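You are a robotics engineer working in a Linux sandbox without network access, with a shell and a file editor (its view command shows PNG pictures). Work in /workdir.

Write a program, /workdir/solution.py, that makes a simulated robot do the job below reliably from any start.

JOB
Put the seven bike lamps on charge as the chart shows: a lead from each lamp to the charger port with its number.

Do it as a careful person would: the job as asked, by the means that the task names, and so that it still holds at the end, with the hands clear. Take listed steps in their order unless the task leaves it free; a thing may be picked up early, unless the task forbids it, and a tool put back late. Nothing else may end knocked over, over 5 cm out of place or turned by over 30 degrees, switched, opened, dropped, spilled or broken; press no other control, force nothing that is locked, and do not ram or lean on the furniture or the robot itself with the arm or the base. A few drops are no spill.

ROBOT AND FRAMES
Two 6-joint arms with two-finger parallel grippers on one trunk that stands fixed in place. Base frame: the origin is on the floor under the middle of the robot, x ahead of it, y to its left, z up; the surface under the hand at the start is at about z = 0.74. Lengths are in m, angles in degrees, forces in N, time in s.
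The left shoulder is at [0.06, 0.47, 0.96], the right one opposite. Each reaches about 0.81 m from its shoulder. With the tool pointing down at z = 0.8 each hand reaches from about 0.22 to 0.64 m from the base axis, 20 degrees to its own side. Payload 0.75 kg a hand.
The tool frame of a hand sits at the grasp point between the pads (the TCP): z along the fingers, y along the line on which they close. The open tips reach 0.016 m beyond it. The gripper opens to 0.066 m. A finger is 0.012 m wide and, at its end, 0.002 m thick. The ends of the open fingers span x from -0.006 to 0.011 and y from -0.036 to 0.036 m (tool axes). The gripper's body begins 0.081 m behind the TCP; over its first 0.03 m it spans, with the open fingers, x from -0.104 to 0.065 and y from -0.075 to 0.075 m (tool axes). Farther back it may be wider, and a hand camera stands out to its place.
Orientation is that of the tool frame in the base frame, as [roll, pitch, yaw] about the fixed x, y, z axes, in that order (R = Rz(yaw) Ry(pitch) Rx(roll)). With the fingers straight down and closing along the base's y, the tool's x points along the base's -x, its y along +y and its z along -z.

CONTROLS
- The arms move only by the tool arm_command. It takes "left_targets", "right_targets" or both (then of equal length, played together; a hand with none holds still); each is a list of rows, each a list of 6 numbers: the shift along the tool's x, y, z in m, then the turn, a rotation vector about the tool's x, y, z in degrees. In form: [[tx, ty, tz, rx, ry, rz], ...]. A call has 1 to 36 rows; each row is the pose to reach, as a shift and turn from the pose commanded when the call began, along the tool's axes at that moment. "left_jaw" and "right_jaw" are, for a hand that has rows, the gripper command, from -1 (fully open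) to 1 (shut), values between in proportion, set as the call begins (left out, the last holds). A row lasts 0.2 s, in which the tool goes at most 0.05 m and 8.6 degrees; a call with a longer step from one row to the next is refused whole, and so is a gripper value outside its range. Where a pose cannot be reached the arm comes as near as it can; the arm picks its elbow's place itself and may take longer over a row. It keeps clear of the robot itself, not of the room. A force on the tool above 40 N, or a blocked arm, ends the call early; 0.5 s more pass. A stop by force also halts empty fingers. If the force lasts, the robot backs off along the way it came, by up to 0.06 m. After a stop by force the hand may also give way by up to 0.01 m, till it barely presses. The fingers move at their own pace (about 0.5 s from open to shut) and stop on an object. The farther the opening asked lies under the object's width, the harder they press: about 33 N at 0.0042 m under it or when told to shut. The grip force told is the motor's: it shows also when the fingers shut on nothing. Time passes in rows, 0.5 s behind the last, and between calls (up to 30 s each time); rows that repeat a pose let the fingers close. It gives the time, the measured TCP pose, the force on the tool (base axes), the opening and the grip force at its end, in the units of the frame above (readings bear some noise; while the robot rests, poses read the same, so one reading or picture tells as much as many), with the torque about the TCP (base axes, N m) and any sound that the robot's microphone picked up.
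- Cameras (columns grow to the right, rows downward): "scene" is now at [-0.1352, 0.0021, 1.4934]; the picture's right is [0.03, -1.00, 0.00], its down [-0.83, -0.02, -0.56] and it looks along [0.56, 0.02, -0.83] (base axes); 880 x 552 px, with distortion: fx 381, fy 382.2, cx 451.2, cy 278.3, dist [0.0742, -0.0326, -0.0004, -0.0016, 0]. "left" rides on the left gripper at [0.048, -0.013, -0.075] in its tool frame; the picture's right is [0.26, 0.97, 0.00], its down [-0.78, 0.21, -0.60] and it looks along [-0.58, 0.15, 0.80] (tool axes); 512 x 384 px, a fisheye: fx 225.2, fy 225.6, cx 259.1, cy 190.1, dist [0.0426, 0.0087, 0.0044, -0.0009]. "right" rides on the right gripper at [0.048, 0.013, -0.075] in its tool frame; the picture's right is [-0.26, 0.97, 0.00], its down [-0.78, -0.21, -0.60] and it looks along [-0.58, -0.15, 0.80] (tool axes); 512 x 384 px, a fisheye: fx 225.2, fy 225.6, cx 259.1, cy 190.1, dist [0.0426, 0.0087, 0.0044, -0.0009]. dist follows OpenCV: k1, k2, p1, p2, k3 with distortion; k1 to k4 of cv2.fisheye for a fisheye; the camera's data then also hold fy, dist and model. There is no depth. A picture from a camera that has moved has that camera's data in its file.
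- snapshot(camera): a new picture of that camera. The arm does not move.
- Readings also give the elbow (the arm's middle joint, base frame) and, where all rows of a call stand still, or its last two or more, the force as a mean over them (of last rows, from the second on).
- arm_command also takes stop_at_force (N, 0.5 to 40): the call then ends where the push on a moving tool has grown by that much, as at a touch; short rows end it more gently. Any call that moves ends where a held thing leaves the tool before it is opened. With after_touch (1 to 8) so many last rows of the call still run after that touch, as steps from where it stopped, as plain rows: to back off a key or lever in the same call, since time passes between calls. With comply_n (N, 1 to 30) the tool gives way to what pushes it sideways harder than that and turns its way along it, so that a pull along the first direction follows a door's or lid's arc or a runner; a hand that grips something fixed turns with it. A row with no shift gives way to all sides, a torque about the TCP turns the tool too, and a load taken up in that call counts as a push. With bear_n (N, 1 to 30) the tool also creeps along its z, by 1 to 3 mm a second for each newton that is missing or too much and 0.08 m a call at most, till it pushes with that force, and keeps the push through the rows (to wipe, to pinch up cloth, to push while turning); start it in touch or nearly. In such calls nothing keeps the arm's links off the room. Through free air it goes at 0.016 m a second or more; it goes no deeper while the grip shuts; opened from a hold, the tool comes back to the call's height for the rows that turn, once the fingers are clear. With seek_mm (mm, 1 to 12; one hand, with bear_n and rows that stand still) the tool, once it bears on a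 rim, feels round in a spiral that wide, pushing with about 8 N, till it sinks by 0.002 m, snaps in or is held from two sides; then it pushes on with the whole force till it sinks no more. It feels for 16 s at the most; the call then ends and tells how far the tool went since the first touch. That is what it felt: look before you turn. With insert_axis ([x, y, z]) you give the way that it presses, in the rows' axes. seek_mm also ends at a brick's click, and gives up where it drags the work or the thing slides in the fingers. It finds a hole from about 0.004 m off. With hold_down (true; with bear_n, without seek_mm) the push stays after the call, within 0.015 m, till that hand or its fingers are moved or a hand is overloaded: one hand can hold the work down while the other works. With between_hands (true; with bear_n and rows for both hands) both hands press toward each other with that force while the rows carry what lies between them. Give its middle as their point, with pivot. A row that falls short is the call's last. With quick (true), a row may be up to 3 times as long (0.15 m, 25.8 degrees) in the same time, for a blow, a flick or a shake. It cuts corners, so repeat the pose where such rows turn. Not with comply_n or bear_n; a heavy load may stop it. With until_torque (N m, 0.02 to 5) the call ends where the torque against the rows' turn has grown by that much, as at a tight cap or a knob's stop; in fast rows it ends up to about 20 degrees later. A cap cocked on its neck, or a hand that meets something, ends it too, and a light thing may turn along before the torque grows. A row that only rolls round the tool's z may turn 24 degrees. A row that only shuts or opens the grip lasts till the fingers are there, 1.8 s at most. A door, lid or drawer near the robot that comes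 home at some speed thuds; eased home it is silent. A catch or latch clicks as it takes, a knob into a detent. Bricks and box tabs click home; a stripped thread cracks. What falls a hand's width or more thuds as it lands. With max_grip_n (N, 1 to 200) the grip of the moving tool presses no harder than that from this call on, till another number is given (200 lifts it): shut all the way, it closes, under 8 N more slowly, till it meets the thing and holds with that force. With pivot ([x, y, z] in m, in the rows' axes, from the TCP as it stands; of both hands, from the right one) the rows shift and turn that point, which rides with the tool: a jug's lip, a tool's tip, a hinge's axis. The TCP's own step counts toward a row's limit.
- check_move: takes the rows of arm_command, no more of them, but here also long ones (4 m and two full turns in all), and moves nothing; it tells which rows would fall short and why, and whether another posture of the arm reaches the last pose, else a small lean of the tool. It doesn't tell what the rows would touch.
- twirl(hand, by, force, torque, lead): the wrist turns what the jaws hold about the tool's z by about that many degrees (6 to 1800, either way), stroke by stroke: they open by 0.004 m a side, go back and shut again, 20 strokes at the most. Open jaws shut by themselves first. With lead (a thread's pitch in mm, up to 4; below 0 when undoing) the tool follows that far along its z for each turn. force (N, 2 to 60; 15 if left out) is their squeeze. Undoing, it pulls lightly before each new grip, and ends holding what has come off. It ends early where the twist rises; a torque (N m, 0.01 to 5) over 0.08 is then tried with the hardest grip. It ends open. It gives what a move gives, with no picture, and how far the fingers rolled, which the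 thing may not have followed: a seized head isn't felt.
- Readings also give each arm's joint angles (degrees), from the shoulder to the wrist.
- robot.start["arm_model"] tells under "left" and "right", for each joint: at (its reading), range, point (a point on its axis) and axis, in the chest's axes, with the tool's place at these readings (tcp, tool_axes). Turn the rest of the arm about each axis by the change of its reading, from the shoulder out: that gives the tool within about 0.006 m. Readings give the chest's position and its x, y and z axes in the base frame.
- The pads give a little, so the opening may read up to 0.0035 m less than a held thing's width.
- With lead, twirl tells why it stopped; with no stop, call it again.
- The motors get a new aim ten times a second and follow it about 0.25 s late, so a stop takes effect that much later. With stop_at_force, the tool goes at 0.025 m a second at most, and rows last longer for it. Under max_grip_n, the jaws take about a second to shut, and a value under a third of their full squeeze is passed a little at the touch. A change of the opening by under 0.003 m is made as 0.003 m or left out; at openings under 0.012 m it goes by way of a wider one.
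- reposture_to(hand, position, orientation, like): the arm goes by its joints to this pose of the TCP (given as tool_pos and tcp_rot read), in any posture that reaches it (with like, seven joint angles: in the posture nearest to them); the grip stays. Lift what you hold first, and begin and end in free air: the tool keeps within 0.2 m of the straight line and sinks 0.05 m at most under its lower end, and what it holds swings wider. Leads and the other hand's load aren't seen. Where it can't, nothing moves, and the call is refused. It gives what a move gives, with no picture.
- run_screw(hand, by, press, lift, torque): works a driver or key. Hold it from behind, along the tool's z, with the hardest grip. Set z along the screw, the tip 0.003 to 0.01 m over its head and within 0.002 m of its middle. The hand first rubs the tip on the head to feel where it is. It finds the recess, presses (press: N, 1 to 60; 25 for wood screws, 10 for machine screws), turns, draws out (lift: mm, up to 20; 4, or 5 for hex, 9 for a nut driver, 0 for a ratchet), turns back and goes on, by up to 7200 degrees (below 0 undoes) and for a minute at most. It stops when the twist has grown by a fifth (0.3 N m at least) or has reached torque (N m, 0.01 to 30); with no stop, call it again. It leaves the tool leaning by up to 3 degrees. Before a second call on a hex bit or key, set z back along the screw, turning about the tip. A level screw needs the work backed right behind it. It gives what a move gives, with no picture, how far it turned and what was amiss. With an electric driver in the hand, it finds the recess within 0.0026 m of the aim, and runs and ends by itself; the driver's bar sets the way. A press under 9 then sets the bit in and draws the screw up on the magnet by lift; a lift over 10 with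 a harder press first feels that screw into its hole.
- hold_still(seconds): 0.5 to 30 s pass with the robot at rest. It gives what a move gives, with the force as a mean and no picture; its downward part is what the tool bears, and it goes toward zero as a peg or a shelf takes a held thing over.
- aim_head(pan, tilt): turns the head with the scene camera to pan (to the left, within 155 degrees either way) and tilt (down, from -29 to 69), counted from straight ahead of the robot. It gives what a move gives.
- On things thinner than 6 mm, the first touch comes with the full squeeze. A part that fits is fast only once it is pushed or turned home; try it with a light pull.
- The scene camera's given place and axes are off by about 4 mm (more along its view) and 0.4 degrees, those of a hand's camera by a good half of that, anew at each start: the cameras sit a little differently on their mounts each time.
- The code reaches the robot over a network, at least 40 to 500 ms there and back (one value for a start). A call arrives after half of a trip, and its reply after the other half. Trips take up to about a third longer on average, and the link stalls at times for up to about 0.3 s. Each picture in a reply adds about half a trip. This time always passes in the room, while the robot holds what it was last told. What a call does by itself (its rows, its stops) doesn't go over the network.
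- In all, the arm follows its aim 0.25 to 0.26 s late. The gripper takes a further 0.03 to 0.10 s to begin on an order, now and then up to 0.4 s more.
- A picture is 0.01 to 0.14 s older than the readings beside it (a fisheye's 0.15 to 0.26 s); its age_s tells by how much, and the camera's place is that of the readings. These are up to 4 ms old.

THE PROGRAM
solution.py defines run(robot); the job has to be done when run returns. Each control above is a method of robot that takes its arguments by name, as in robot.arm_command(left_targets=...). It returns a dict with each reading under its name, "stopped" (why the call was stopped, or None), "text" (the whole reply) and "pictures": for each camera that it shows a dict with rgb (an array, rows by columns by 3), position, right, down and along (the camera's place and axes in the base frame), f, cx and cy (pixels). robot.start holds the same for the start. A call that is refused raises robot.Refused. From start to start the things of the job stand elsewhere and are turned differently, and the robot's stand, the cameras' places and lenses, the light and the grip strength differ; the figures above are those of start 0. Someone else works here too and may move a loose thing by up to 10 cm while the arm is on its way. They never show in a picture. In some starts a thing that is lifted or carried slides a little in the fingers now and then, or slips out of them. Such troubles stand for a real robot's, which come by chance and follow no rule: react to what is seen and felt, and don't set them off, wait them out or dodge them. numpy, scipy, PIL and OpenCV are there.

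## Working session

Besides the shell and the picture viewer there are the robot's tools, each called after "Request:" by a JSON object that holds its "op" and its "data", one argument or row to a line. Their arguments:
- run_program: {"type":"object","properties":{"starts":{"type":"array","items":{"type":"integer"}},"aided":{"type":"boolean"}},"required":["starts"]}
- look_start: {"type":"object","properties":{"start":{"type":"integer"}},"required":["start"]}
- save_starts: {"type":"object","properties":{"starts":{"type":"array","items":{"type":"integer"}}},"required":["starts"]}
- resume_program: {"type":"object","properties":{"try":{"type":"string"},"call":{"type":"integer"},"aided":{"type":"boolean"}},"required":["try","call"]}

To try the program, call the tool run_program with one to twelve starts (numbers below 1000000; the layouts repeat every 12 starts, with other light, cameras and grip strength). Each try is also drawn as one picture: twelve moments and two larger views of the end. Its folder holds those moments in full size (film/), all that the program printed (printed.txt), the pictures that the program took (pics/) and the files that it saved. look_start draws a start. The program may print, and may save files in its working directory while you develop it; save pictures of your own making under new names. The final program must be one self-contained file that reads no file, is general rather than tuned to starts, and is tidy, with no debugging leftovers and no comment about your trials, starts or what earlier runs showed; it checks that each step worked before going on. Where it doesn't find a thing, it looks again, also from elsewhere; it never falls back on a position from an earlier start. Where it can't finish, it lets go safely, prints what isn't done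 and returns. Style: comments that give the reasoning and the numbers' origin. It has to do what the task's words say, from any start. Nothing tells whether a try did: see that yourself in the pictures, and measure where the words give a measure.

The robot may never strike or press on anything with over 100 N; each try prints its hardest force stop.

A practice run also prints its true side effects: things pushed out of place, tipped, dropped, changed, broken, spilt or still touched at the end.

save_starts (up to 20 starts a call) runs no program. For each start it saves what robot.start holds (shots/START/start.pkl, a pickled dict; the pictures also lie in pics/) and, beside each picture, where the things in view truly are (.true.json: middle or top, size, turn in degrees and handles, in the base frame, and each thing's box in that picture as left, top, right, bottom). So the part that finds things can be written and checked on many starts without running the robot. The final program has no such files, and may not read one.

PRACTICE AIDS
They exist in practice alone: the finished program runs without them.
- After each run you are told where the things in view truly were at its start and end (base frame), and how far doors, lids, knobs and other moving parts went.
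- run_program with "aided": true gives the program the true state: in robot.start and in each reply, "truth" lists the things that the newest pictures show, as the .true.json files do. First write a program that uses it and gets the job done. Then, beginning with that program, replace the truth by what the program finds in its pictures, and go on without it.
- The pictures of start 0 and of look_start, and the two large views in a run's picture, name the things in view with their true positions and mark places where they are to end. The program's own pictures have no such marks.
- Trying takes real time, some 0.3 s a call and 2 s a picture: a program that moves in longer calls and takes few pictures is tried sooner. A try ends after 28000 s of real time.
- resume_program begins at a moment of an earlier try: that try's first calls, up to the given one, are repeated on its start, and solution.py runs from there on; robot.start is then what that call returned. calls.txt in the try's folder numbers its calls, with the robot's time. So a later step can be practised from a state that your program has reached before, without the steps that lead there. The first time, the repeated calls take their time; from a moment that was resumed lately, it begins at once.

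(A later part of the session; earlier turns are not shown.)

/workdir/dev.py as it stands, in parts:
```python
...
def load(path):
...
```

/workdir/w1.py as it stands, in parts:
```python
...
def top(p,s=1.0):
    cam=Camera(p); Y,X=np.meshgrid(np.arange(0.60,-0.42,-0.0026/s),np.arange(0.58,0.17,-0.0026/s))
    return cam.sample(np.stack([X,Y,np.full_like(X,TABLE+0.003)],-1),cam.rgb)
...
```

Request:
{"op": "run_program", "data": {
  "starts": [90,91,92,93,94,95,96,97,98,99,100,101]
}}

```text
start 90: the program ran to its end; ended at 171 s after 125 calls; force stops 0; side effects: none; picture: runs/021_start90/film.png
truly, at the start (base frame, m): black charging lead middle [0.266, 0.343, 0.742]; wide flat plug middle [0.385, 0.35, 0.745], turned -97.0 degrees; round plug middle [0.38, 0.308, 0.746], turned -97.0 degrees; black charging lead middle [0.321, 0.159, 0.742]; wide flat plug middle [0.447, 0.163, 0.745], turned -87.0 degrees; round plug middle [0.426, 0.131, 0.746], turned -95.0 degrees; black charging lead middle [0.34, 0.08, 0.742]; wide flat plug middle [0.457, 0.056, 0.745], turned -108.0 degrees; round plug middle [0.442, 0.018, 0.746], turned -113.0 degrees; black charging lead middle [0.361, -0.157, 0.743]; wide flat plug middle [0.479, -0.162, 0.745], turned -99.0 degrees; round plug middle [0.472, -0.203, 0.746], turned -103.0 degrees; white charging lead middle [0.365, 0.287, 0.742]; wide flat plug middle [0.486, 0.301, 0.745], turned -115.0 degrees; small flat plug middle [0.467, 0.264, 0.744], turned -115.0 degrees; white charging lead middle [0.319, -0.108, 0.743]
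truly, at the end (base frame, m): black charging lead middle [0.271, 0.388, 0.742]; wide flat plug middle [0.4, 0.351, 0.746], turned -110.0 degrees; round plug middle [0.344, 0.321, 0.746], turned -101.0 degrees; black charging lead middle [0.321, 0.159, 0.742]; wide flat plug middle [0.447, 0.163, 0.745], turned -87.0 degrees; round plug middle [0.426, 0.131, 0.746], turned -95.0 degrees; black charging lead middle [0.34, 0.08, 0.742]; wide flat plug middle [0.457, 0.056, 0.745], turned -108.0 degrees; round plug middle [0.442, 0.018, 0.746], turned -113.0 degrees; black charging lead middle [0.306, -0.127, 0.742]; wide flat plug middle [0.435, -0.111, 0.745], turned -105.0 degrees; round plug middle [0.393, -0.224, 0.746], turned -113.0 degrees; white charging lead middle [0.365, 0.287, 0.742]; wide flat plug middle [0.486, 0.301, 0.745], turned -115.0 degrees; small flat plug middle [0.467, 0.264, 0.744], turned -115.0 degrees; white charging lead middle [0.276, -0.146, 0.745]
Not done: lamp 1, 2, 3, 4, 5, 6, 7 not on charge.
sim 171 {'seek': False} real 915

start 91: the program ran to its end; ended at 185 s after 122 calls; force stops 0; side effects: none; picture: runs/021_start91/film.png
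truly, at the start (base frame, m): black charging lead middle [0.282, 0.292, 0.742]; wide flat plug middle [0.379, 0.362, 0.745], turned -64.0 degrees; round plug middle [0.397, 0.324, 0.746], turned -64.0 degrees; black charging lead middle [0.29, 0.06, 0.742]; wide flat plug middle [0.382, 0.136, 0.745], turned -61.0 degrees; round plug middle [0.403, 0.099, 0.746], turned -61.0 degrees; black charging lead middle [0.363, 0.119, 0.744]; wide flat plug middle [0.48, 0.134, 0.745], turned -96.0 degrees; round plug middle [0.475, 0.093, 0.746], turned -96.0 degrees; black charging lead middle [0.287, -0.104, 0.744]; wide flat plug middle [0.395, -0.152, 0.746], turned -129.0 degrees; round plug middle [0.372, -0.19, 0.746], turned -123.0 degrees; white charging lead middle [0.363, 0.285, 0.744]; wide flat plug middle [0.483, 0.266, 0.745], turned -121.0 degrees; small flat plug middle [0.461, 0.23, 0.744], turned -121.0 degrees; white charging lead middle [0.354, -0.102, 0.743]
truly, at the end (base frame, m): black charging lead middle [0.264, 0.375, 0.742]; wide flat plug middle [0.405, 0.365, 0.746], turned -97.0 degrees; round plug middle [0.338, 0.322, 0.746], turned -88.0 degrees; black charging lead middle [0.29, 0.06, 0.742]; wide flat plug middle [0.382, 0.136, 0.745], turned -61.0 degrees; round plug middle [0.403, 0.099, 0.746], turned -61.0 degrees; black charging lead middle [0.363, 0.119, 0.744]; wide flat plug middle [0.48, 0.134, 0.745], turned -96.0 degrees; round plug middle [0.475, 0.093, 0.746], turned -96.0 degrees; black charging lead middle [0.382, -0.083, 0.743]; wide flat plug middle [0.376, -0.181, 0.745], turned 27.0 degrees; round plug middle [0.409, -0.209, 0.749], turned -8.0 degrees; white charging lead middle [0.269, 0.508, 0.743]; wide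 flat plug middle [0.406, 0.502, 0.746], turned -109.0 degrees; small flat plug middle [0.349, 0.44, 0.744], turned -116.0 degrees; white charging lead middle [0.269, -0.105, 0.744]
Not done: lamp 1, 2, 3, 4, 5, 6, 7 not on charge.
sim 184 {'seek': True} real 971

start 92: the program ran to its end; ended at 155 s after 99 calls; force stops 0; side effects: none; picture: runs/021_start92/film.png
truly, at the start (base frame, m): black charging lead middle [0.387, 0.312, 0.742]; wide flat plug middle [0.501, 0.347, 0.745], turned -83.0 degrees; round plug middle [0.506, 0.305, 0.746], turned -83.0 degrees; black charging lead middle [0.293, 0.185, 0.743]; wide flat plug middle [0.405, 0.145, 0.745], turned -118.0 degrees; round plug middle [0.384, 0.108, 0.746], turned -120.0 degrees; black charging lead middle [0.318, 0.069, 0.742]; wide flat plug middle [0.434, 0.042, 0.745], turned -113.0 degrees; round plug middle [0.418, 0.004, 0.746], turned -113.0 degrees; black charging lead middle [0.339, -0.133, 0.742]; wide flat plug middle [0.456, -0.138, 0.745], turned -101.0 degrees; round plug middle [0.45, -0.179, 0.746], turned -103.0 degrees; white charging lead middle [0.348, 0.204, 0.743]; wide flat plug middle [0.451, 0.245, 0.745], turned -87.0 degrees; small flat plug middle [0.474, 0.205, 0.744], turned -80.0 degrees; white charging lead middle [0.327, -0.068, 0.743]
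truly, at the end (base frame, m): black charging lead middle [0.387, 0.312, 0.742]; wide flat plug middle [0.501, 0.347, 0.745], turned -83.0 degrees; round plug middle [0.506, 0.305, 0.746], turned -83.0 degrees; black charging lead middle [0.355, 0.238, 0.744]; wide flat plug middle [0.432, 0.16, 0.745], turned -159.0 degrees; round plug middle [0.386, 0.11, 0.746], turned -159.0 degrees; black charging lead middle [0.318, 0.069, 0.742]; wide flat plug middle [0.434, 0.042, 0.745], turned -113.0 degrees; round plug middle [0.418, 0.004, 0.746], turned -113.0 degrees; black charging lead middle [0.268, -0.191, 0.744]; wide flat plug middle [0.35, -0.155, 0.745], turned -101.0 degrees; round plug middle [0.406, -0.18, 0.747], turned -85.0 degrees; white charging lead middle [0.271, 0.491, 0.744]; wide flat plug middle [0.404, 0.498, 0.747], turned -91.0 degrees; small flat plug middle [0.354, 0.507, 0.744], turned -54.0 degrees; white charging lead middle [0.268, -0.087, 0.742]
Not done: lamp 1, 2, 3, 4, 5, 6, 7 not on charge.
sim 154 {'seek': False} real 779

start 93: the program ran to its end; ended at 197 s after 118 calls; force stops 0; side effects: none; picture: runs/021_start93/film.png
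truly, at the start (base frame, m): black charging lead middle [0.333, 0.39, 0.742]; wide flat plug middle [0.452, 0.389, 0.745], turned -100.0 degrees; round plug middle [0.445, 0.348, 0.746], turned -100.0 degrees; black charging lead middle [0.305, 0.13, 0.742]; wide flat plug middle [0.426, 0.162, 0.745], turned -73.0 degrees; round plug middle [0.415, 0.129, 0.746], turned -82.0 degrees; black charging lead middle [0.333, 0.051, 0.742]; wide flat plug middle [0.448, 0.078, 0.745], turned -84.0 degrees; round plug middle [0.452, 0.037, 0.746], turned -88.0 degrees; black charging lead middle [0.358, -0.197, 0.742]; wide flat plug middle [0.45, -0.142, 0.745], turned -80.0 degrees; round plug middle [0.485, -0.174, 0.746], turned -73.0 degrees; white charging lead middle [0.384, 0.19, 0.742]; wide flat plug middle [0.495, 0.233, 0.745], turned -79.0 degrees; small flat plug middle [0.502, 0.191, 0.744], turned -79.0 degrees; white charging lead middle [0.283, -0.057, 0.742]
truly, at the end (base frame, m): black charging lead middle [0.268, 0.404, 0.743]; wide flat plug middle [0.401, 0.391, 0.746], turned -100.0 degrees; round plug middle [0.357, 0.37, 0.746], turned -79.0 degrees; black charging lead middle [0.305, 0.13, 0.742]; wide flat plug middle [0.426, 0.162, 0.745], turned -73.0 degrees; round plug middle [0.415, 0.129, 0.746], turned -82.0 degrees; black charging lead middle [0.333, 0.051, 0.742]; wide flat plug middle [0.448, 0.078, 0.745], turned -84.0 degrees; round plug middle [0.452, 0.037, 0.746], turned -88.0 degrees; black charging lead middle [0.269, -0.187, 0.742]; wide flat plug middle [0.357, -0.169, 0.745], turned -107.0 degrees; round plug middle [0.404, -0.179, 0.746], turned -80.0 degrees; white charging lead middle [0.271, 0.522, 0.743];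 wide flat plug middle [0.402, 0.506, 0.746], turned -101.0 degrees; small flat plug middle [0.359, 0.479, 0.744], turned -86.0 degrees; white charging lead middle [0.271, -0.079, 0.742]
Not done: lamp 1, 2, 3, 4, 5, 6, 7 not on charge.
sim 196 {'seek': True} real 979

start 94: the program ran to its end; ended at 218 s after 134 calls; force stops 0; side effects: none; picture: runs/021_start94/film.png
truly, at the start (base frame, m): black charging lead middle [0.308, 0.41, 0.742]; wide flat plug middle [0.419, 0.366, 0.745], turned -122.0 degrees; round plug middle [0.396, 0.33, 0.746], turned -122.0 degrees; black charging lead middle [0.323, 0.165, 0.742]; wide flat plug middle [0.44, 0.141, 0.745], turned -112.0 degrees; round plug middle [0.425, 0.102, 0.746], turned -112.0 degrees; black charging lead middle [0.283, 0.053, 0.742]; wide flat plug middle [0.41, 0.047, 0.745], turned -100.0 degrees; round plug middle [0.386, 0.018, 0.746], turned -93.0 degrees; black charging lead middle [0.311, -0.177, 0.742]; wide flat plug middle [0.426, -0.147, 0.745], turned -86.0 degrees; round plug middle [0.429, -0.189, 0.746], turned -86.0 degrees; white charging lead middle [0.349, 0.265, 0.742]; wide flat plug middle [0.465, 0.24, 0.745], turned -112.0 degrees; small flat plug middle [0.448, 0.201, 0.744], turned -112.0 degrees; white charging lead middle [0.342, -0.03, 0.742]
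truly, at the end (base frame, m): black charging lead middle [0.267, 0.37, 0.745]; wide flat plug middle [0.402, 0.367, 0.748], turned -93.0 degrees; round plug middle [0.35, 0.368, 0.746], turned -62.0 degrees; black charging lead middle [0.323, 0.165, 0.742]; wide flat plug middle [0.44, 0.141, 0.745], turned -112.0 degrees; round plug middle [0.425, 0.102, 0.746], turned -112.0 degrees; black charging lead middle [0.283, 0.053, 0.742]; wide flat plug middle [0.41, 0.047, 0.745], turned -100.0 degrees; round plug middle [0.386, 0.018, 0.746], turned -93.0 degrees; black charging lead middle [0.267, -0.205, 0.742]; wide flat plug middle [0.35, -0.17, 0.745], turned -98.0 degrees; round plug middle [0.403, -0.191, 0.746], turned -80.0 degrees; white charging lead middle [0.273, 0.496, 0.744]; wide flat plug middle [0.404, 0.506, 0.747], turned -91.0 degrees; small flat plug middle [0.347, 0.539, 0.744], turned -40.0 degrees; white charging lead middle [0.283, -0.083, 0.744]
Not done: lamp 1, 2, 3, 4, 5, 6, 7 not on charge.
sim 217 {'seek': False} real 1032

start 95: the program ran to its end; ended at 156 s after 101 calls; force stops 0; side effects: none; picture: runs/021_start95/film.png
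truly, at the start (base frame, m): black charging lead middle [0.301, 0.308, 0.742]; wide flat plug middle [0.418, 0.325, 0.745], turned -92.0 degrees; round plug middle [0.417, 0.283, 0.746], turned -92.0 degrees; black charging lead middle [0.353, 0.147, 0.742]; wide flat plug middle [0.472, 0.151, 0.745], turned -98.0 degrees; round plug middle [0.466, 0.109, 0.746], turned -98.0 degrees; black charging lead middle [0.325, 0.034, 0.742]; wide flat plug middle [0.444, 0.029, 0.745], turned -102.0 degrees; round plug middle [0.435, -0.012, 0.746], turned -103.0 degrees; black charging lead middle [0.349, -0.16, 0.743]; wide flat plug middle [0.462, -0.152, 0.745], turned -96.0 degrees; round plug middle [0.469, -0.193, 0.746], turned -98.0 degrees; white charging lead middle [0.38, 0.246, 0.742]; wide flat plug middle [0.5, 0.231, 0.745], turned -119.0 degrees; small flat plug middle [0.479, 0.194, 0.744], turned -119.0 degrees; white charging lead middle [0.307, -0.102, 0.743]
truly, at the end (base frame, m): black charging lead middle [0.263, 0.325, 0.742]; wide flat plug middle [0.403, 0.324, 0.746], turned -94.0 degrees; round plug middle [0.343, 0.305, 0.746], turned -66.0 degrees; black charging lead middle [0.353, 0.147, 0.742]; wide flat plug middle [0.472, 0.151, 0.745], turned -98.0 degrees; round plug middle [0.466, 0.109, 0.746], turned -98.0 degrees; black charging lead middle [0.325, 0.034, 0.742]; wide flat plug middle [0.444, 0.029, 0.745], turned -102.0 degrees; round plug middle [0.435, -0.012, 0.746], turned -103.0 degrees; black charging lead middle [0.329, -0.091, 0.742]; wide flat plug middle [0.428, -0.132, 0.745], turned -143.0 degrees; round plug middle [0.41, -0.195, 0.747], turned -127.0 degrees; white charging lead middle [0.38, 0.246, 0.742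]; wide flat plug middle [0.5, 0.231, 0.745], turned -119.0 degrees; small flat plug middle [0.479, 0.194, 0.744], turned -119.0 degrees; white charging lead middle [0.277, -0.093, 0.746]
Not done: lamp 1, 2, 3, 4, 5, 6, 7 not on charge.
sim 155 {'seek': True} real 888

start 96: the program ran to its end; ended at 157 s after 106 calls; force stops 1, the hardest at 44 N; side effects: none; picture: runs/021_start96/film.png
truly, at the start (base frame, m): black charging lead middle [0.313, 0.258, 0.743]; wide flat plug middle [0.4, 0.34, 0.745], turned -54.0 degrees; round plug middle [0.423, 0.305, 0.746], turned -57.0 degrees; black charging lead middle [0.298, 0.153, 0.744]; wide flat plug middle [0.422, 0.128, 0.745], turned -103.0 degrees; round plug middle [0.392, 0.097, 0.746], turned -106.0 degrees; black charging lead middle [0.294, 0.06, 0.742]; wide flat plug middle [0.41, 0.033, 0.745], turned -113.0 degrees; round plug middle [0.394, -0.005, 0.746], turned -113.0 degrees; black charging lead middle [0.377, -0.213, 0.742]; wide flat plug middle [0.476, -0.162, 0.745], turned -59.0 degrees; round plug middle [0.498, -0.198, 0.746], turned -59.0 degrees; white charging lead middle [0.307, 0.195, 0.743]; wide flat plug middle [0.417, 0.219, 0.745], turned -88.0 degrees; small flat plug middle [0.43, 0.183, 0.744], turned -93.0 degrees; white charging lead middle [0.289, -0.092, 0.742]
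truly, at the end (base frame, m): black charging lead middle [0.271, 0.35, 0.742]; wide flat plug middle [0.404, 0.345, 0.746], turned -96.0 degrees; round plug middle [0.361, 0.296, 0.746], turned -92.0 degrees; black charging lead middle [0.298, 0.154, 0.742]; wide flat plug middle [0.422, 0.128, 0.745], turned -104.0 degrees; round plug middle [0.392, 0.097, 0.746], turned -106.0 degrees; black charging lead middle [0.294, 0.06, 0.742]; wide flat plug middle [0.41, 0.033, 0.745], turned -113.0 degrees; round plug middle [0.394, -0.005, 0.746], turned -113.0 degrees; black charging lead middle [0.376, -0.212, 0.742]; wide flat plug middle [0.476, -0.162, 0.745], turned -59.0 degrees; round plug middle [0.496, -0.191, 0.746], turned -56.0 degrees; white charging lead middle [0.274, 0.516, 0.743]; wide flat plug middle [0.406, 0.517, 0.747], turned -97.0 degrees; small flat plug middle [0.364, 0.512, 0.744], turned -63.0 degrees; white charging lead middle [0.266, -0.094, 0.745]
Not done: lamp 1, 2, 3, 4, 5, 6, 7 not on charge.
sim 156 {'seek': False} real 839

start 97: the program ran to its end; ended at 238 s after 126 calls; force stops 0; side effects: none; picture: runs/021_start97/film.png
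truly, at the start (base frame, m): black charging lead middle [0.311, 0.365, 0.743]; wide flat plug middle [0.446, 0.357, 0.745], turned -96.0 degrees; round plug middle [0.399, 0.323, 0.746], turned -90.0 degrees; black charging lead middle [0.344, 0.08, 0.742]; wide flat plug middle [0.43, 0.162, 0.745], turned -57.0 degrees; round plug middle [0.453, 0.127, 0.746], turned -57.0 degrees; black charging lead middle [0.293, -0.023, 0.743]; wide flat plug middle [0.403, 0.039, 0.745], turned -66.0 degrees; round plug middle [0.398, 0.003, 0.746], turned -62.0 degrees; black charging lead middle [0.343, -0.2, 0.742]; wide flat plug middle [0.437, -0.132, 0.745], turned -58.0 degrees; round plug middle [0.46, -0.168, 0.746], turned -58.0 degrees; white charging lead middle [0.358, 0.284, 0.742]; wide flat plug middle [0.474, 0.262, 0.745], turned -108.0 degrees; small flat plug middle [0.459, 0.224, 0.744], turned -114.0 degrees; white charging lead middle [0.328, -0.073, 0.742]
truly, at the end (base frame, m): black charging lead middle [0.265, 0.363, 0.742]; wide flat plug middle [0.4, 0.361, 0.746], turned -94.0 degrees; round plug middle [0.354, 0.337, 0.746], turned -77.0 degrees; black charging lead middle [0.344, 0.08, 0.742]; wide flat plug middle [0.43, 0.162, 0.745], turned -57.0 degrees; round plug middle [0.453, 0.127, 0.746], turned -57.0 degrees; black charging lead middle [0.293, -0.022, 0.742]; wide flat plug middle [0.403, 0.039, 0.745], turned -66.0 degrees; round plug middle [0.399, 0.003, 0.746], turned -62.0 degrees; black charging lead middle [0.27, -0.187, 0.742]; wide flat plug middle [0.36, -0.162, 0.745], turned -91.0 degrees; round plug middle [0.405, -0.176, 0.746], turned -76.0 degrees; white charging lead middle [0.268, 0.522, 0.742]; wide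 flat plug middle [0.398, 0.509, 0.746], turned -101.0 degrees; small flat plug middle [0.354, 0.453, 0.744], turned -110.0 degrees; white charging lead middle [0.277, -0.098, 0.742]
Not done: lamp 1, 2, 3, 4, 5, 6, 7 not on charge.
sim 237 {'seek': True} real 1154

start 98: the program ran to its end; ended at 214 s after 122 calls; force stops 0; side effects: none; picture: runs/021_start98/film.png
truly, at the start (base frame, m): black charging lead middle [0.346, 0.333, 0.742]; wide flat plug middle [0.454, 0.383, 0.745], turned -75.0 degrees; round plug middle [0.465, 0.342, 0.746], turned -75.0 degrees; black charging lead middle [0.333, 0.116, 0.742]; wide flat plug middle [0.451, 0.128, 0.745], turned -94.0 degrees; round plug middle [0.448, 0.087, 0.746], turned -94.0 degrees; black charging lead middle [0.329, -0.007, 0.742]; wide flat plug middle [0.436, 0.046, 0.745], turned -74.0 degrees; round plug middle [0.447, 0.005, 0.746], turned -74.0 degrees; black charging lead middle [0.353, -0.225, 0.743]; wide flat plug middle [0.446, -0.151, 0.745], turned -61.0 degrees; round plug middle [0.467, -0.187, 0.746], turned -61.0 degrees; white charging lead middle [0.317, 0.247, 0.742]; wide flat plug middle [0.435, 0.239, 0.745], turned -104.0 degrees; small flat plug middle [0.424, 0.198, 0.744], turned -104.0 degrees; white charging lead middle [0.353, -0.089, 0.742]
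truly, at the end (base frame, m): black charging lead middle [0.266, 0.374, 0.743]; wide flat plug middle [0.404, 0.383, 0.746], turned -91.0 degrees; round plug middle [0.352, 0.35, 0.746], turned -71.0 degrees; black charging lead middle [0.333, 0.116, 0.742]; wide flat plug middle [0.451, 0.128, 0.745], turned -94.0 degrees; round plug middle [0.448, 0.087, 0.746], turned -94.0 degrees; black charging lead middle [0.329, -0.007, 0.742]; wide flat plug middle [0.436, 0.046, 0.745], turned -74.0 degrees; round plug middle [0.447, 0.005, 0.746], turned -74.0 degrees; black charging lead middle [0.41, -0.182, 0.75]; wide flat plug middle [0.318, -0.223, 0.745], turned -42.0 degrees; round plug middle [0.399, -0.184, 0.748], turned -75.0 degrees; white charging lead middle [0.268, 0.517, 0.742]; wide flat plug middle [0.404, 0.506, 0.746], turned -99.0 degrees; small flat plug middle [0.346, 0.447, 0.744], turned -106.0 degrees; white charging lead middle [0.27, -0.087, 0.745]
Not done: lamp 1, 2, 3, 4, 5, 6, 7 not on charge.
sim 213 {'seek': False} real 1106

start 99: the program ran to its end; ended at 176 s after 120 calls; force stops 0; side effects: none; picture: runs/021_start99/film.png
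truly, at the start (base frame, m): black charging lead middle [0.377, 0.302, 0.742]; wide flat plug middle [0.493, 0.325, 0.745], turned -89.0 degrees; round plug middle [0.495, 0.283, 0.746], turned -89.0 degrees; black charging lead middle [0.281, 0.108, 0.742]; wide flat plug middle [0.391, 0.152, 0.745], turned -78.0 degrees; round plug middle [0.4, 0.111, 0.746], turned -78.0 degrees; black charging lead middle [0.333, 0.013, 0.742]; wide flat plug middle [0.448, 0.044, 0.745], turned -85.0 degrees; round plug middle [0.452, 0.002, 0.746], turned -85.0 degrees; black charging lead middle [0.308, -0.205, 0.742]; wide flat plug middle [0.406, -0.137, 0.745], turned -65.0 degrees; round plug middle [0.423, -0.175, 0.746], turned -65.0 degrees; white charging lead middle [0.272, 0.184, 0.742]; wide flat plug middle [0.374, 0.245, 0.745], turned -69.0 degrees; small flat plug middle [0.388, 0.205, 0.744], turned -69.0 degrees; white charging lead middle [0.335, -0.083, 0.742]
truly, at the end (base frame, m): black charging lead middle [0.268, 0.346, 0.743]; wide flat plug middle [0.403, 0.323, 0.746], turned -105.0 degrees; round plug middle [0.348, 0.303, 0.746], turned -82.0 degrees; black charging lead middle [0.281, 0.108, 0.742]; wide flat plug middle [0.391, 0.152, 0.745], turned -78.0 degrees; round plug middle [0.4, 0.111, 0.746], turned -78.0 degrees; black charging lead middle [0.333, 0.013, 0.742]; wide flat plug middle [0.448, 0.044, 0.745], turned -85.0 degrees; round plug middle [0.452, 0.002, 0.746], turned -85.0 degrees; black charging lead middle [0.264, -0.178, 0.742]; wide flat plug middle [0.346, -0.16, 0.745], turned -113.0 degrees; round plug middle [0.402, -0.177, 0.746], turned -84.0 degrees; white charging lead middle [0.288, 0.494, 0.744]; wide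 flat plug middle [0.412, 0.503, 0.749], turned -95.0 degrees; small flat plug middle [0.385, 0.511, 0.744], turned -58.0 degrees; white charging lead middle [0.277, -0.099, 0.742]
Not done: lamp 1, 2, 3, 4, 5, 6, 7 not on charge.
sim 175 {'seek': True} real 913

start 100: the program ran to its end; ended at 206 s after 120 calls; force stops 0; side effects: none; picture: runs/021_start100/film.png
truly, at the start (base frame, m): black charging lead middle [0.302, 0.287, 0.743]; wide flat plug middle [0.4, 0.354, 0.745], turned -66.0 degrees; round plug middle [0.417, 0.316, 0.746], turned -69.0 degrees; black charging lead middle [0.29, 0.187, 0.744]; wide flat plug middle [0.397, 0.135, 0.745], turned -124.0 degrees; round plug middle [0.373, 0.101, 0.746], turned -125.0 degrees; black charging lead middle [0.351, 0.035, 0.742]; wide flat plug middle [0.469, 0.056, 0.745], turned -90.0 degrees; round plug middle [0.469, 0.014, 0.746], turned -90.0 degrees; black charging lead middle [0.36, -0.164, 0.744]; wide flat plug middle [0.475, -0.129, 0.745], turned -81.0 degrees; round plug middle [0.478, -0.171, 0.746], turned -81.0 degrees; white charging lead middle [0.286, 0.236, 0.745]; wide flat plug middle [0.398, 0.264, 0.745], turned -86.0 degrees; small flat plug middle [0.405, 0.224, 0.744], turned -90.0 degrees; white charging lead middle [0.297, -0.104, 0.742]
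truly, at the end (base frame, m): black charging lead middle [0.261, 0.353, 0.742]; wide flat plug middle [0.4, 0.357, 0.746], turned -93.0 degrees; round plug middle [0.344, 0.304, 0.746], turned -88.0 degrees; black charging lead middle [0.4, 0.256, 0.742]; wide flat plug middle [0.401, 0.139, 0.745], turned 174.0 degrees; round plug middle [0.379, 0.14, 0.746], turned 177.0 degrees; black charging lead middle [0.351, 0.035, 0.742]; wide flat plug middle [0.469, 0.056, 0.745], turned -90.0 degrees; round plug middle [0.469, 0.014, 0.746], turned -90.0 degrees; black charging lead middle [0.268, -0.189, 0.744]; wide flat plug middle [0.353, -0.156, 0.746], turned -97.0 degrees; round plug middle [0.404, -0.172, 0.747], turned -80.0 degrees; white charging lead middle [0.273, 0.504, 0.743]; wide flat plug middle [0.4, 0.507, 0.747], turned -95.0 degrees; small flat plug middle [0.374, 0.472, 0.744], turned -90.0 degrees; white charging lead middle [0.268, -0.128, 0.745]
Not done: lamp 1, 2, 3, 4, 5, 6, 7 not on charge.
sim 205 {'seek': False} real 1088

start 101: the program ran to its end; ended at 245 s after 149 calls; force stops 0; side effects: none; picture: runs/021_start101/film.png
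truly, at the start (base frame, m): black charging lead middle [0.357, 0.381, 0.742]; wide flat plug middle [0.475, 0.394, 0.745], turned -94.0 degrees; round plug middle [0.472, 0.352, 0.746], turned -94.0 degrees; black charging lead middle [0.342, 0.077, 0.744]; wide flat plug middle [0.447, 0.146, 0.745], turned -67.0 degrees; round plug middle [0.451, 0.105, 0.746], turned -66.0 degrees; black charging lead middle [0.29, 0.008, 0.744]; wide flat plug middle [0.402, 0.047, 0.745], turned -83.0 degrees; round plug middle [0.41, 0.006, 0.746], turned -82.0 degrees; black charging lead middle [0.366, -0.166, 0.742]; wide flat plug middle [0.485, -0.157, 0.745], turned -96.0 degrees; round plug middle [0.48, -0.199, 0.746], turned -96.0 degrees; white charging lead middle [0.332, 0.187, 0.742]; wide flat plug middle [0.442, 0.233, 0.745], turned -77.0 degrees; small flat plug middle [0.45, 0.192, 0.744], turned -77.0 degrees; white charging lead middle [0.353, 0.01, 0.743]
truly, at the end (base frame, m): black charging lead middle [0.267, 0.402, 0.742]; wide flat plug middle [0.403, 0.393, 0.746], turned -97.0 degrees; round plug middle [0.353, 0.377, 0.746], turned -76.0 degrees; black charging lead middle [0.369, 0.044, 0.746]; wide flat plug middle [0.447, 0.145, 0.745], turned -55.0 degrees; round plug middle [0.473, 0.087, 0.749], turned -44.0 degrees; black charging lead middle [0.319, -0.002, 0.745]; wide flat plug middle [0.403, 0.047, 0.746], turned -85.0 degrees; round plug middle [0.432, 0.061, 0.752], turned -55.0 degrees; black charging lead middle [0.268, -0.219, 0.742]; wide flat plug middle [0.347, -0.173, 0.745], turned -95.0 degrees; round plug middle [0.405, -0.201, 0.746], turned -77.0 degrees; white charging lead middle [0.273, 0.503, 0.744]; wide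 flat plug middle [0.406, 0.508, 0.747], turned -91.0 degrees; small flat plug middle [0.359, 0.511, 0.744], turned -59.0 degrees; white charging lead middle [0.312, 0.011, 0.75]
Not done: lamp 1, 2, 3, 4, 5, 6, 7 not on charge.
sim 244 {'seek': True} real 1211
```

```bash
cd /workdir; cat seq.py; for s in 90 91 92 93 94 95 96 97 98 99 100 101; do echo "== $s"; grep -E "OP|HOIST|LANDED|NOREACH|GIVEUP|take|STOP|SHORT|HEARD" runs/021_start$s/log.txt | cut -c1-130; done
```

```text
"""seq.py run start first count : rectified scene pictures in sequence"""
import sys,dev as D,cv2,numpy as np
from w1 import top
rows=[]
run=sys.argv[1]; S=1.3; per=3
for spec in sys.argv[2:]:
    s,a,n=map(int,spec.split(':'))
    L=D.load('runs/%s_start%s'%(run,s))
    sc=[i for i,e in enumerate(L) if e[0]=='snapshot' and 'scene' in e[2]['pictures']][a:a+n]
    for i in sc:
        im=np.ascontiguousarray(top(L[i][2]['pictures']['scene'],S)); cv2.putText(im,'%s %d'%(s,i),(3,12),0,0.45,(255,0,0),1); rows.append(im)
while len(rows)%per: rows.append(rows[0]*0)
cv2.imwrite('/tmp/a.png',np.vstack([np.hstack(rows[k:k+per]) for k in range(0,len(rows),per)])[...,::-1])
== 90
  37 OP 0
  40 NOREACH
  40 OP 1
  48 take off [-2.5 -1.1 -0.1] dz 0.9 gap 10.5
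  48 HOIST round cost 1.6 swing 0.07 landing [ 402.6 -149.3] to [ 402.6 -193.3    0. ]
  76 LANDED P [-1.3  4.6  1.5] Q [-58.2 -28.2 -28.4]
  76 OP 2
  85 take off [-1.5 -4.8 -0.2] dz 0.6 gap 11.9
  85 HOIST small flat cost 1.9 swing 0.13 landing [402.6 -70.2] to [ 402.6 -114.2    0. ]
  99 LANDED P [ 2.  -1.3 21. ] Q [-37.3 -40.4 -11.8]
  99 OP 3
 107 take off [-1.5  6.8 -0.3] dz 0.6 gap 16.8
 107 HOIST black wide cost 0.9 swing 0.0 landing [402.6 319.4] to [402.6 363.4   0. ]
 123 LANDED P [ -1.7  -0.4 -20.5] Q [-57.5  14.5 -11.1]
== 91
  28 OP 0
  35 take off [-1.4  0.8  0.8] dz -0.5 gap 16.8
  35 HOIST white wide cost 2.5 swing 0.07 landing [406.4 465. ] to [406.4 510.    0. ]
  51 LANDED P [ -2.   -3.3 -21. ] Q [-56.8 -21.6 -27.7]
  51 OP 1
  59 take off [-0.2  1.6 -0.2] dz 0.3 gap 10.4
  59 HOIST round cost 2.5 swing 0.13 landing [ 406.4 -143.2] to [ 406.4 -187.2    0. ]
  73 LANDED P [ -9.7 279.5  18.6] Q [  0.6 -45.1   8.2]
  73 OP 2
  80 take off [-1.9  3.5  0.5] dz 0.1 gap 11.8
  80 HOIST small flat cost 2.8 swing 0.0 landing [406.4 -40.9] to [406.4 -84.9   0. ]
  96 LANDED P [-0.8 -1.3 11.8] Q [-43.9 -39.7 -17.9]
  96 OP 3
 104 take off [-1.3 -0.6  0.5] dz -0.3 gap 16.8
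 104 HOIST black wide cost 1.8 swing 0.07 landing [406.4 325.6] to [406.4 369.6   0. ]
 120 LANDED P [-1.8  0.9 -8.7] Q [-68.8   1.1   2.4]
== 92
  28 OP 0
  35 take off [-0.1 -0.6 -0.2] dz 0.2 gap 16.6
  35 HOIST white wide cost 2.2 swing 0.13 landing [400.2 465. ] to [400.2 510.    0. ]
  49 LANDED P [ 3.2 -5.9 -1. ] Q [-46.9  49.   38.3]
  49 OP 1
  57 take off [-0.4  0.6 -0.4] dz 0.5 gap 10.4
  57 HOIST round cost 2.1 swing 0.0 landing [ 400.2 -131.8] to [ 400.2 -175.8    0. ]
  73 LANDED P [1.  1.1 6.6] Q [-55.5 -17.5 -11.2]
  73 OP 2
  80 take off [-1.2  1.1  0.2] dz 0.2 gap 11.8
  80 HOIST small flat cost 3.6 swing 0.07 landing [400.2 -46.3] to [400.2 -90.3   0. ]
  94 LANDED P [-2.8  0.1  6.8] Q [-46.2 -28.2 -28.5]
  94 OP 3
  97 NOREACH
== 93
  28 OP 0
  35 take off [-0.8 -0.3 -0.4] dz 0.5 gap 17.0
  35 HOIST white wide cost 2.0 swing 0.0 landing [406. 465.] to [406. 510.   0.]
  49 LANDED P [ -1.6  -2.8 -10.3] Q [-44.3  15.5   6. ]
  49 OP 1
  57 take off [0.5 1.2 0.5] dz -0.6 gap 10.5
  57 HOIST round cost 1.6 swing 0.07 landing [ 406. -135.] to [ 406. -179.    0.]
  71 LANDED P [-0.3  0.7  9. ] Q [-48.1 -32.9 -18.2]
  71 OP 2
  78 take off [-1.7  0.5  0.4] dz 0.2 gap 11.9
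  78 HOIST small flat cost 4.2 swing 0.13 landing [406.  -29.4] to [406.  -73.4   0. ]
  92 LANDED P [ 0.2 -2.6  2. ] Q [-39.7 -23.5  -9.2]
  92 OP 3
 100 take off [-1.8  4.6 -0.5] dz 0.8 gap 17.0
 100 HOIST black wide cost 1.2 swing 0.0 landing [406. 347.] to [406. 391.   0.]
 116 LANDED P [ -2.8   1.2 -11.2] Q [-47.3  24.4  10.3]
== 94
  39 OP 0
  47 take off [-1.8  7.5  0.3] dz 0.1 gap 17.0
  47 HOIST white wide cost 1.7 swing 0.07 landing [404.2 465. ] to [404.2 510.    0. ]
  61 LANDED P [-0.6 -4.1 -1. ] Q [-56.8  74.3  50.4]
  61 OP 1
  69 take off [-2.3  0.5  0.4] dz 0.4 gap 10.5
  69 HOIST round cost 1.6 swing 0.13 landing [ 404.2 -146.9] to [ 404.2 -190.9    0. ]
  85 LANDED P [-0.1 -0.4  9.9] Q [-54.5 -23.9  -8. ]
  85 OP 2
  92 take off [-1.1  2.2  0.2] dz 0.2 gap 11.8
  92 HOIST small flat cost 4.8 swing 0.0 landing [404.2 -45.7] to [404.2 -89.7   0. ]
 108 LANDED P [ 6.1 -3.7  7.1] Q [-12.7 -36.9 -17.3]
 108 OP 3
 116 take off [-1.3  4.8  0.3] dz -0.0 gap 17.0
 116 HOIST black wide cost 1.1 swing 0.07 landing [404.2 325.2] to [404.2 369.2   0. ]
 132 LANDED P [-1.6 -1.7 -4. ] Q [-54.7  42.3  29.3]
== 95
  28 OP 0
  30 NOREACH
  30 OP 1
  38 take off [-0.5 -0.7 -0.1] dz 0.3 gap 10.6
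  38 HOIST round cost 1.7 swing 0.0 landing [ 412.8 -153.3] to [ 412.8 -197.3    0. ]
  54 LANDED P [ 2.2 -0.  21. ] Q [-52.2 -19.7  -6.3]
  54 OP 2
  61 take off [-1.3 -3.5 -0.5] dz 0.9 gap 11.9
  61 HOIST small flat cost 2.5 swing 0.07 landing [412.8 -67.7] to [ 412.8 -111.7    0. ]
  75 LANDED P [0. 0. 0.] Q [-25.1 -41.1  13.5]
  75 OP 3
  83 take off [-1.9  2.7  0.1] dz 0.3 gap 16.8
  83 HOIST black wide cost 1.0 swing 0.13 landing [412.8 277.7] to [412.8 321.7   0. ]
  99 LANDED P [-1.6 -1.3 -5.6] Q [-62.   23.5  22.9]
== 96
  28 OP 0
  35 take off [-0.1 -1.6 -0.2] dz 0.2 gap 16.7
  35 HOIST white wide cost 1.6 swing 0.0 landing [405.4 465. ] to [405.4 510.    0. ]
  49 LANDED P [  2.   -2.6 -10.3] Q [-38.2  38.5  27.5]
  49 OP 1
  56    STOP right stopped in row 6 (right hand): the force on the tool passed its limit at 44 N (the readings are from after the
  57 take off [ -5.2   7.2 -11.4] dz 12.5 gap 0.0
  59 OP 2
  66 take off [-2.9  1.1  0.8] dz 0.1 gap 11.8
  66 HOIST small flat cost 3.0 swing 0.13 landing [405.4 -61.3] to [ 405.4 -105.3    0. ]
  82 LANDED P [ 1.5 -0.5  3.2] Q [-59.5 -36.8 -32.3]
  82 OP 3
  90 take off [-0.6 -0.2  0.1] dz 0.0 gap 16.9
  90 HOIST black wide cost 2.5 swing 0.0 landing [405.4 291.6] to [405.4 335.6   0. ]
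 104 LANDED P [ 0.1  1.2 -8.3] Q [-43.6  -4.2  -1.7]
== 97
  37 OP 0
  45 take off [-3.1  0.9  0.4] dz 0.1 gap 16.8
  45 HOIST white wide cost 1.9 swing 0.07 landing [410.1 465. ] to [410.1 510.    0. ]
  59 LANDED P [ -2.9  -3.3 -10.2] Q [-46.  -15.2 -20.4]
  59 OP 1
  67 take off [-1.1 -5.2  0.6] dz -0.2 gap 10.5
  67 HOIST round cost 1.6 swing 0.13 landing [ 410.1 -132.5] to [ 410.1 -176.5    0. ]
  81 LANDED P [-0.  -2.6 13.5] Q [-45.5 -32.9  -1.7]
  81 OP 2
  88 take off [-2.3  0.3  0.4] dz 0.3 gap 11.7
  88 HOIST small flat cost 3.6 swing 0.0 landing [410.1 -49.6] to [410.1 -93.6   0. ]
 102 LANDED P [ 0.2 -2.1  7.6] Q [-27.5 -16.3  -1.3]
 102 OP 3
 110 take off [-2.   4.3  0.1] dz 0.3 gap 16.8
 110 HOIST black wide cost 1.2 swing 0.07 landing [410.1 314. ] to [410.1 358.    0. ]
 124 LANDED P [-2.2 -0.1 -7.1] Q [-47.9  20.6  12.7]
== 98
  28 OP 0
  35 take off [-0.8 -0.1  0.4] dz -0.2 gap 17.0
  35 HOIST white wide cost 2.1 swing 0.13 landing [408.6 465. ] to [408.6 510.    0. ]
  51 LANDED P [ 2.4 -2.4 -9.7] Q [-55.4 -17.4 -17.4]
  51 OP 1
  59 take off [-2.4 -4.7  0.6] dz 0.1 gap 10.5
  59 HOIST round cost 1.3 swing 0.0 landing [ 408.6 -146.2] to [ 408.6 -190.2    0. ]
  75 LANDED P [-5.1  7.1  8.4] Q [ -86.9  -74.2 -131.7]
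  75 OP 2
  82 take off [-2.6  0.7  0.3] dz 0.5 gap 11.9
  82 HOIST small flat cost 3.6 swing 0.07 landing [408.6 -42.5] to [408.6 -86.5   0. ]
  96 LANDED P [-2.2 -3.6  3.4] Q [-41.1 -35.8 -21.6]
  96 OP 3
 104 take off [-0.5  3.5  0.4] dz -0.3 gap 16.7
 104 HOIST black wide cost 1.4 swing 0.13 landing [408.6 341.6] to [408.6 385.6   0. ]
 120 LANDED P [ 1.8 -1.6 -1.1] Q [-50.9   9.5  18.2]
== 99
  28 OP 0
  35 take off [-0.7  0.7  0.1] dz 0.0 gap 16.7
  35 HOIST white wide cost 2.3 swing 0.0 landing [403.6 465. ] to [403.6 510.    0. ]
  49 LANDED P [ 7.5 -7.1 -2.1] Q [-20.8  46.6  33.6]
  49 OP 1
  57 take off [-2.1  5.5  0.8] dz -0.1 gap 10.6
  57 HOIST round cost 1.5 swing 0.07 landing [ 403.6 -135.2] to [ 403.6 -179.2    0. ]
  73 LANDED P [-1.4  2.2  7.1] Q [-57.8 -25.9 -22.5]
  73 OP 2
  80 take off [-1.6  0.9 -0.2] dz 0.7 gap 11.9
  80 HOIST small flat cost 3.5 swing 0.13 landing [403.6 -48.2] to [403.6 -92.2   0. ]
  94 LANDED P [ 4.3 -3.6 11. ] Q [-26.4 -32.5  -9. ]
  94 OP 3
 102 take off [ 0.2  3.9 -0.4] dz 0.3 gap 16.9
 102 HOIST black wide cost 1.2 swing 0.0 landing [403.6 281.4] to [403.6 325.4   0. ]
 118 LANDED P [ -2.9  -3.4 -14. ] Q [-57.3  20.8   8.5]
== 100
  28 OP 0
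  35 take off [-0.7  0.   0.5] dz -0.4 gap 16.8
  35 HOIST white wide cost 1.6 swing 0.07 landing [417.8 465. ] to [417.8 510.    0. ]
  49 LANDED P [-1.7 -3.6 -9.1] Q [-26.7   5.9  -0.3]
  49 OP 1
  57 take off [-1.6 -0.   0.6] dz -0.1 gap 10.5
  57 HOIST round cost 1.7 swing 0.13 landing [ 417.8 -129. ] to [ 417.8 -173.     0. ]
  71 LANDED P [-1.3 -0.2  9.7] Q [ -6.8 271.  -82.4]
  71 OP 2
  78 take off [-0.9  1.4  0.6] dz -0.3 gap 11.7
  78 HOIST small flat cost 2.6 swing 0.0 landing [417.8 -69.5] to [ 417.8 -113.5    0. ]
  94 LANDED P [ 0.  -3.  10.4] Q [-53.5 -22.2  -9. ]
  94 OP 3
 102 take off [-2.  -3.5  0.9] dz -0.5 gap 17.0
 102 HOIST black wide cost 1.7 swing 0.07 landing [417.8 311.7] to [417.8 355.7   0. ]
 118 LANDED P [-1.5  0.1 -3.7] Q [-58.1  -8.1   1.1]
== 101
  28 OP 0
  35 take off [-0.1  0.6 -0.4] dz 0.4 gap 16.8
  35 HOIST white wide cost 2.4 swing 0.13 landing [398.3 465. ] to [398.3 510.    0. ]
  51 LANDED P [-0.5 -2.6 -1. ] Q [-46.6  45.5  31.1]
  51 OP 1
  59 take off [-1.2  4.2  0.3] dz 0.1 gap 10.6
  59 HOIST round cost 1.7 swing 0.0 landing [ 398.3 -156.8] to [ 398.3 -200.8    0. ]
  75 LANDED P [ 1.8 -1.4 12.3] Q [-57.  -17.7  -5.3]
  75 OP 2
  82 take off [-0.4  0.7 -0.1] dz 0.3 gap 11.7
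  82 HOIST small flat cost 5.6 swing 0.07 landing [398.3  41.2] to [398.3  -2.8   0. ]
 123 LANDED P [  6.1  -6.9 -20.1] Q [30.6  0.9 20.3]
 123 OP 3
 131 take off [-0.2  1.4 -0.9] dz 0.9 gap 16.8
 131 HOIST black wide cost 1.3 swing 0.13 landing [398.3 349.7] to [398.3 393.7   0. ]
 147 LANDED P [-2.2 -1.8 -8.2] Q [-52.6  25.4  13.4]
```

```bash
cd /workdir; cat w1.py | head -30; cat > fin.py <<'EOF'
"""fin.py run idx starts... : rectified scene picture number idx of each start"""
import sys,dev as D,cv2,numpy as np
from w1 import top
rows=[]; run=sys.argv[1]; S=1.3; per=3
for s in sys.argv[3:]:
    L=D.load('runs/%s_start%s'%(run,s))
    sc=[i for i,e in enumerate(L) if e[0]=='snapshot' and 'scene' in e[2]['pictures']]
    i=sc[int(sys.argv[2])]
    im=np.ascontiguousarray(top(L[i][2]['pictures']['scene'],S)); cv2.putText(im,'%s %d'%(s,i),(3,12),0,0.45,(255,0,0),1); rows.append(im)
while len(rows)%per: rows.append(rows[0]*0)
cv2.imwrite('/tmp/a.png',np.vstack([np.hstack(rows[k:k+per]) for k in range(0,len(rows),per)])[...,::-1])
EOF
python fin.py 021 -1 90 91 92 93 94 95 96 97 98 99 100 101
```

```text
"""w1.py run starts... : scene pictures (rectified top view) at key moments: start, after parking, before tow, after tow, end"""
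import sys,dev as D,cv2,numpy as np,re,pickle,os
from core import Camera,TABLE
def top(p,s=1.0):
    cam=Camera(p); Y,X=np.meshgrid(np.arange(0.60,-0.42,-0.0026/s),np.arange(0.58,0.17,-0.0026/s))
    return cam.sample(np.stack([X,Y,np.full_like(X,TABLE+0.003)],-1),cam.rgb)
if __name__=='__main__':
    run=sys.argv[1]; rows=[]
    for s in sys.argv[2:]:
        d='runs/%s_start%s'%(run,s); L=D.load(d); log=open(d+'/log.txt').read().split('\n')
        sc=[i for i,e in enumerate(L) if e[0]=='snapshot' and 'scene' in e[2]['pictures']]
        def at(pat): 
            return next((int(l[:4]) for l in log if re.search(pat,l)),len(L))
        c0=at('== connect'); c1=at('socket 13 attempt 0'); c2=at('socket 13 attempt 1'); c3=at('socket 4 attempt 0')
        idx=[max(i for i in sc if i<=c) for c in (c0,c1,c2,c3)]
        r=[]
        for i in idx:
            im=np.ascontiguousarray(top(L[i][2]['pictures']['scene'])); cv2.putText(im,'%s %d'%(s,i),(3,12),0,0.45,(255,0,0),1); r.append(im)
        rows.append(np.hstack(r))
    cv2.imwrite('/tmp/a.png',np.vstack(rows)[...,::-1])
```

View /tmp/a.png

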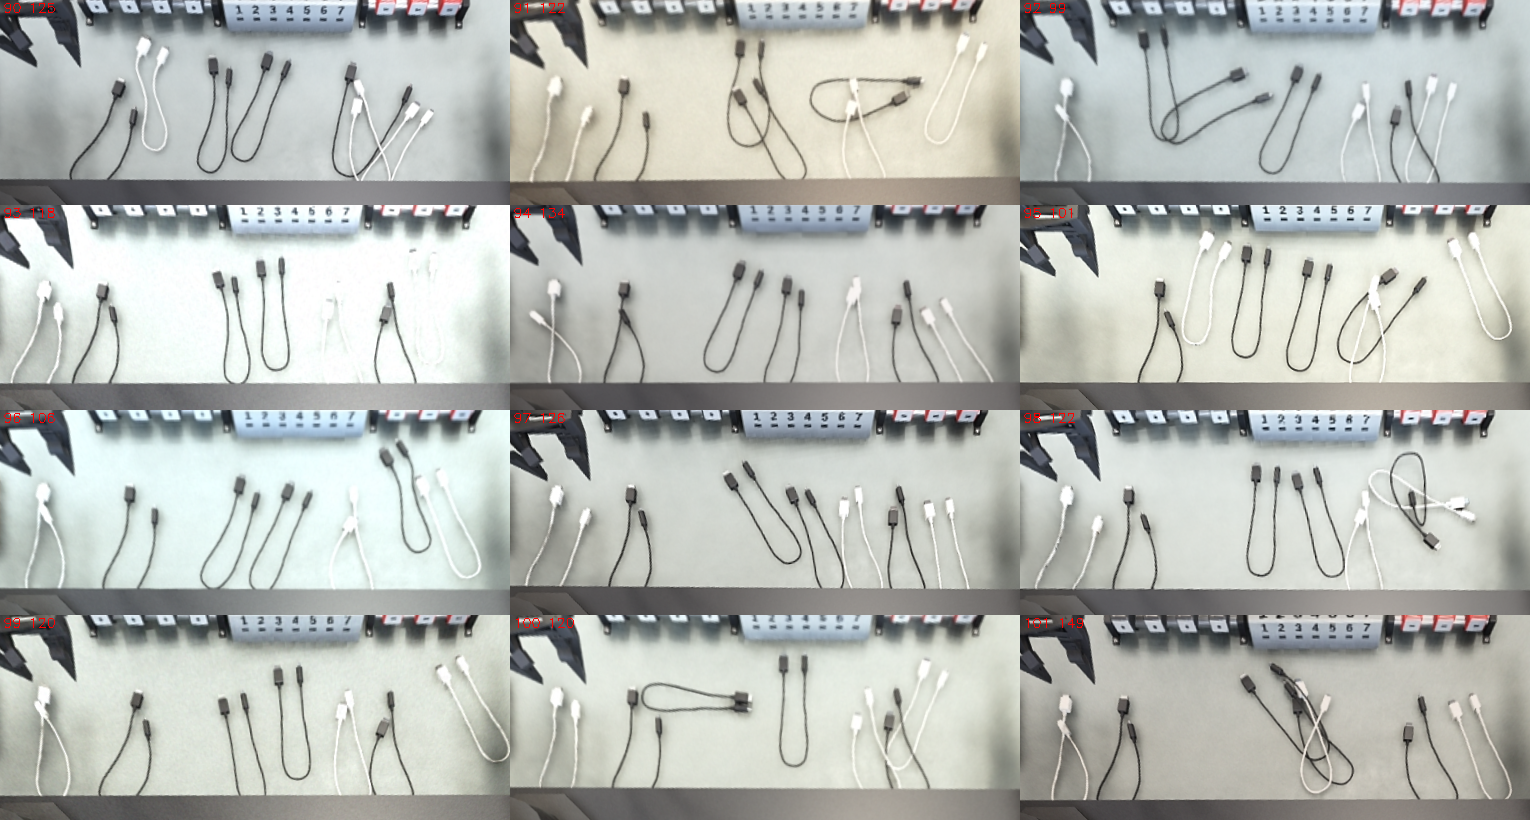

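```bash
cd /workdir; cat > raw.py <<'EOF'
"""raw.py run start:first:count ... : raw scene pictures, cropped"""
import sys,dev as D,cv2,numpy as np
rows=[]; run=sys.argv[1]; per=4
for spec in sys.argv[2:]:
    s,a,n=map(int,spec.split(':'))
    L=D.load('runs/%s_start%s'%(run,s))
    sc=[i for i,e in enumerate(L) if e[0]=='snapshot' and 'scene' in e[2]['pictures']][a:a+n]
    for i in sc:
        im=np.ascontiguousarray(L[i][2]['pictures']['scene']['rgb'][60:380,190:690]); im=cv2.resize(im,None,fx=.8,fy=.8,interpolation=cv2.INTER_AREA); cv2.putText(im,'%s %d'%(s,i),(3,12),0,0.45,(255,0,0),1); rows.append(im)
while len(rows)%per: rows.append(rows[0]*0)
cv2.imwrite('/tmp/a.png',np.vstack([np.hstack(rows[k:k+per]) for k in range(0,len(rows),per)])[...,::-1])
EOF
python raw.py 021 98:5:4 101:9:4 100:1:4 91:9:4
```

```text
(no output)
```

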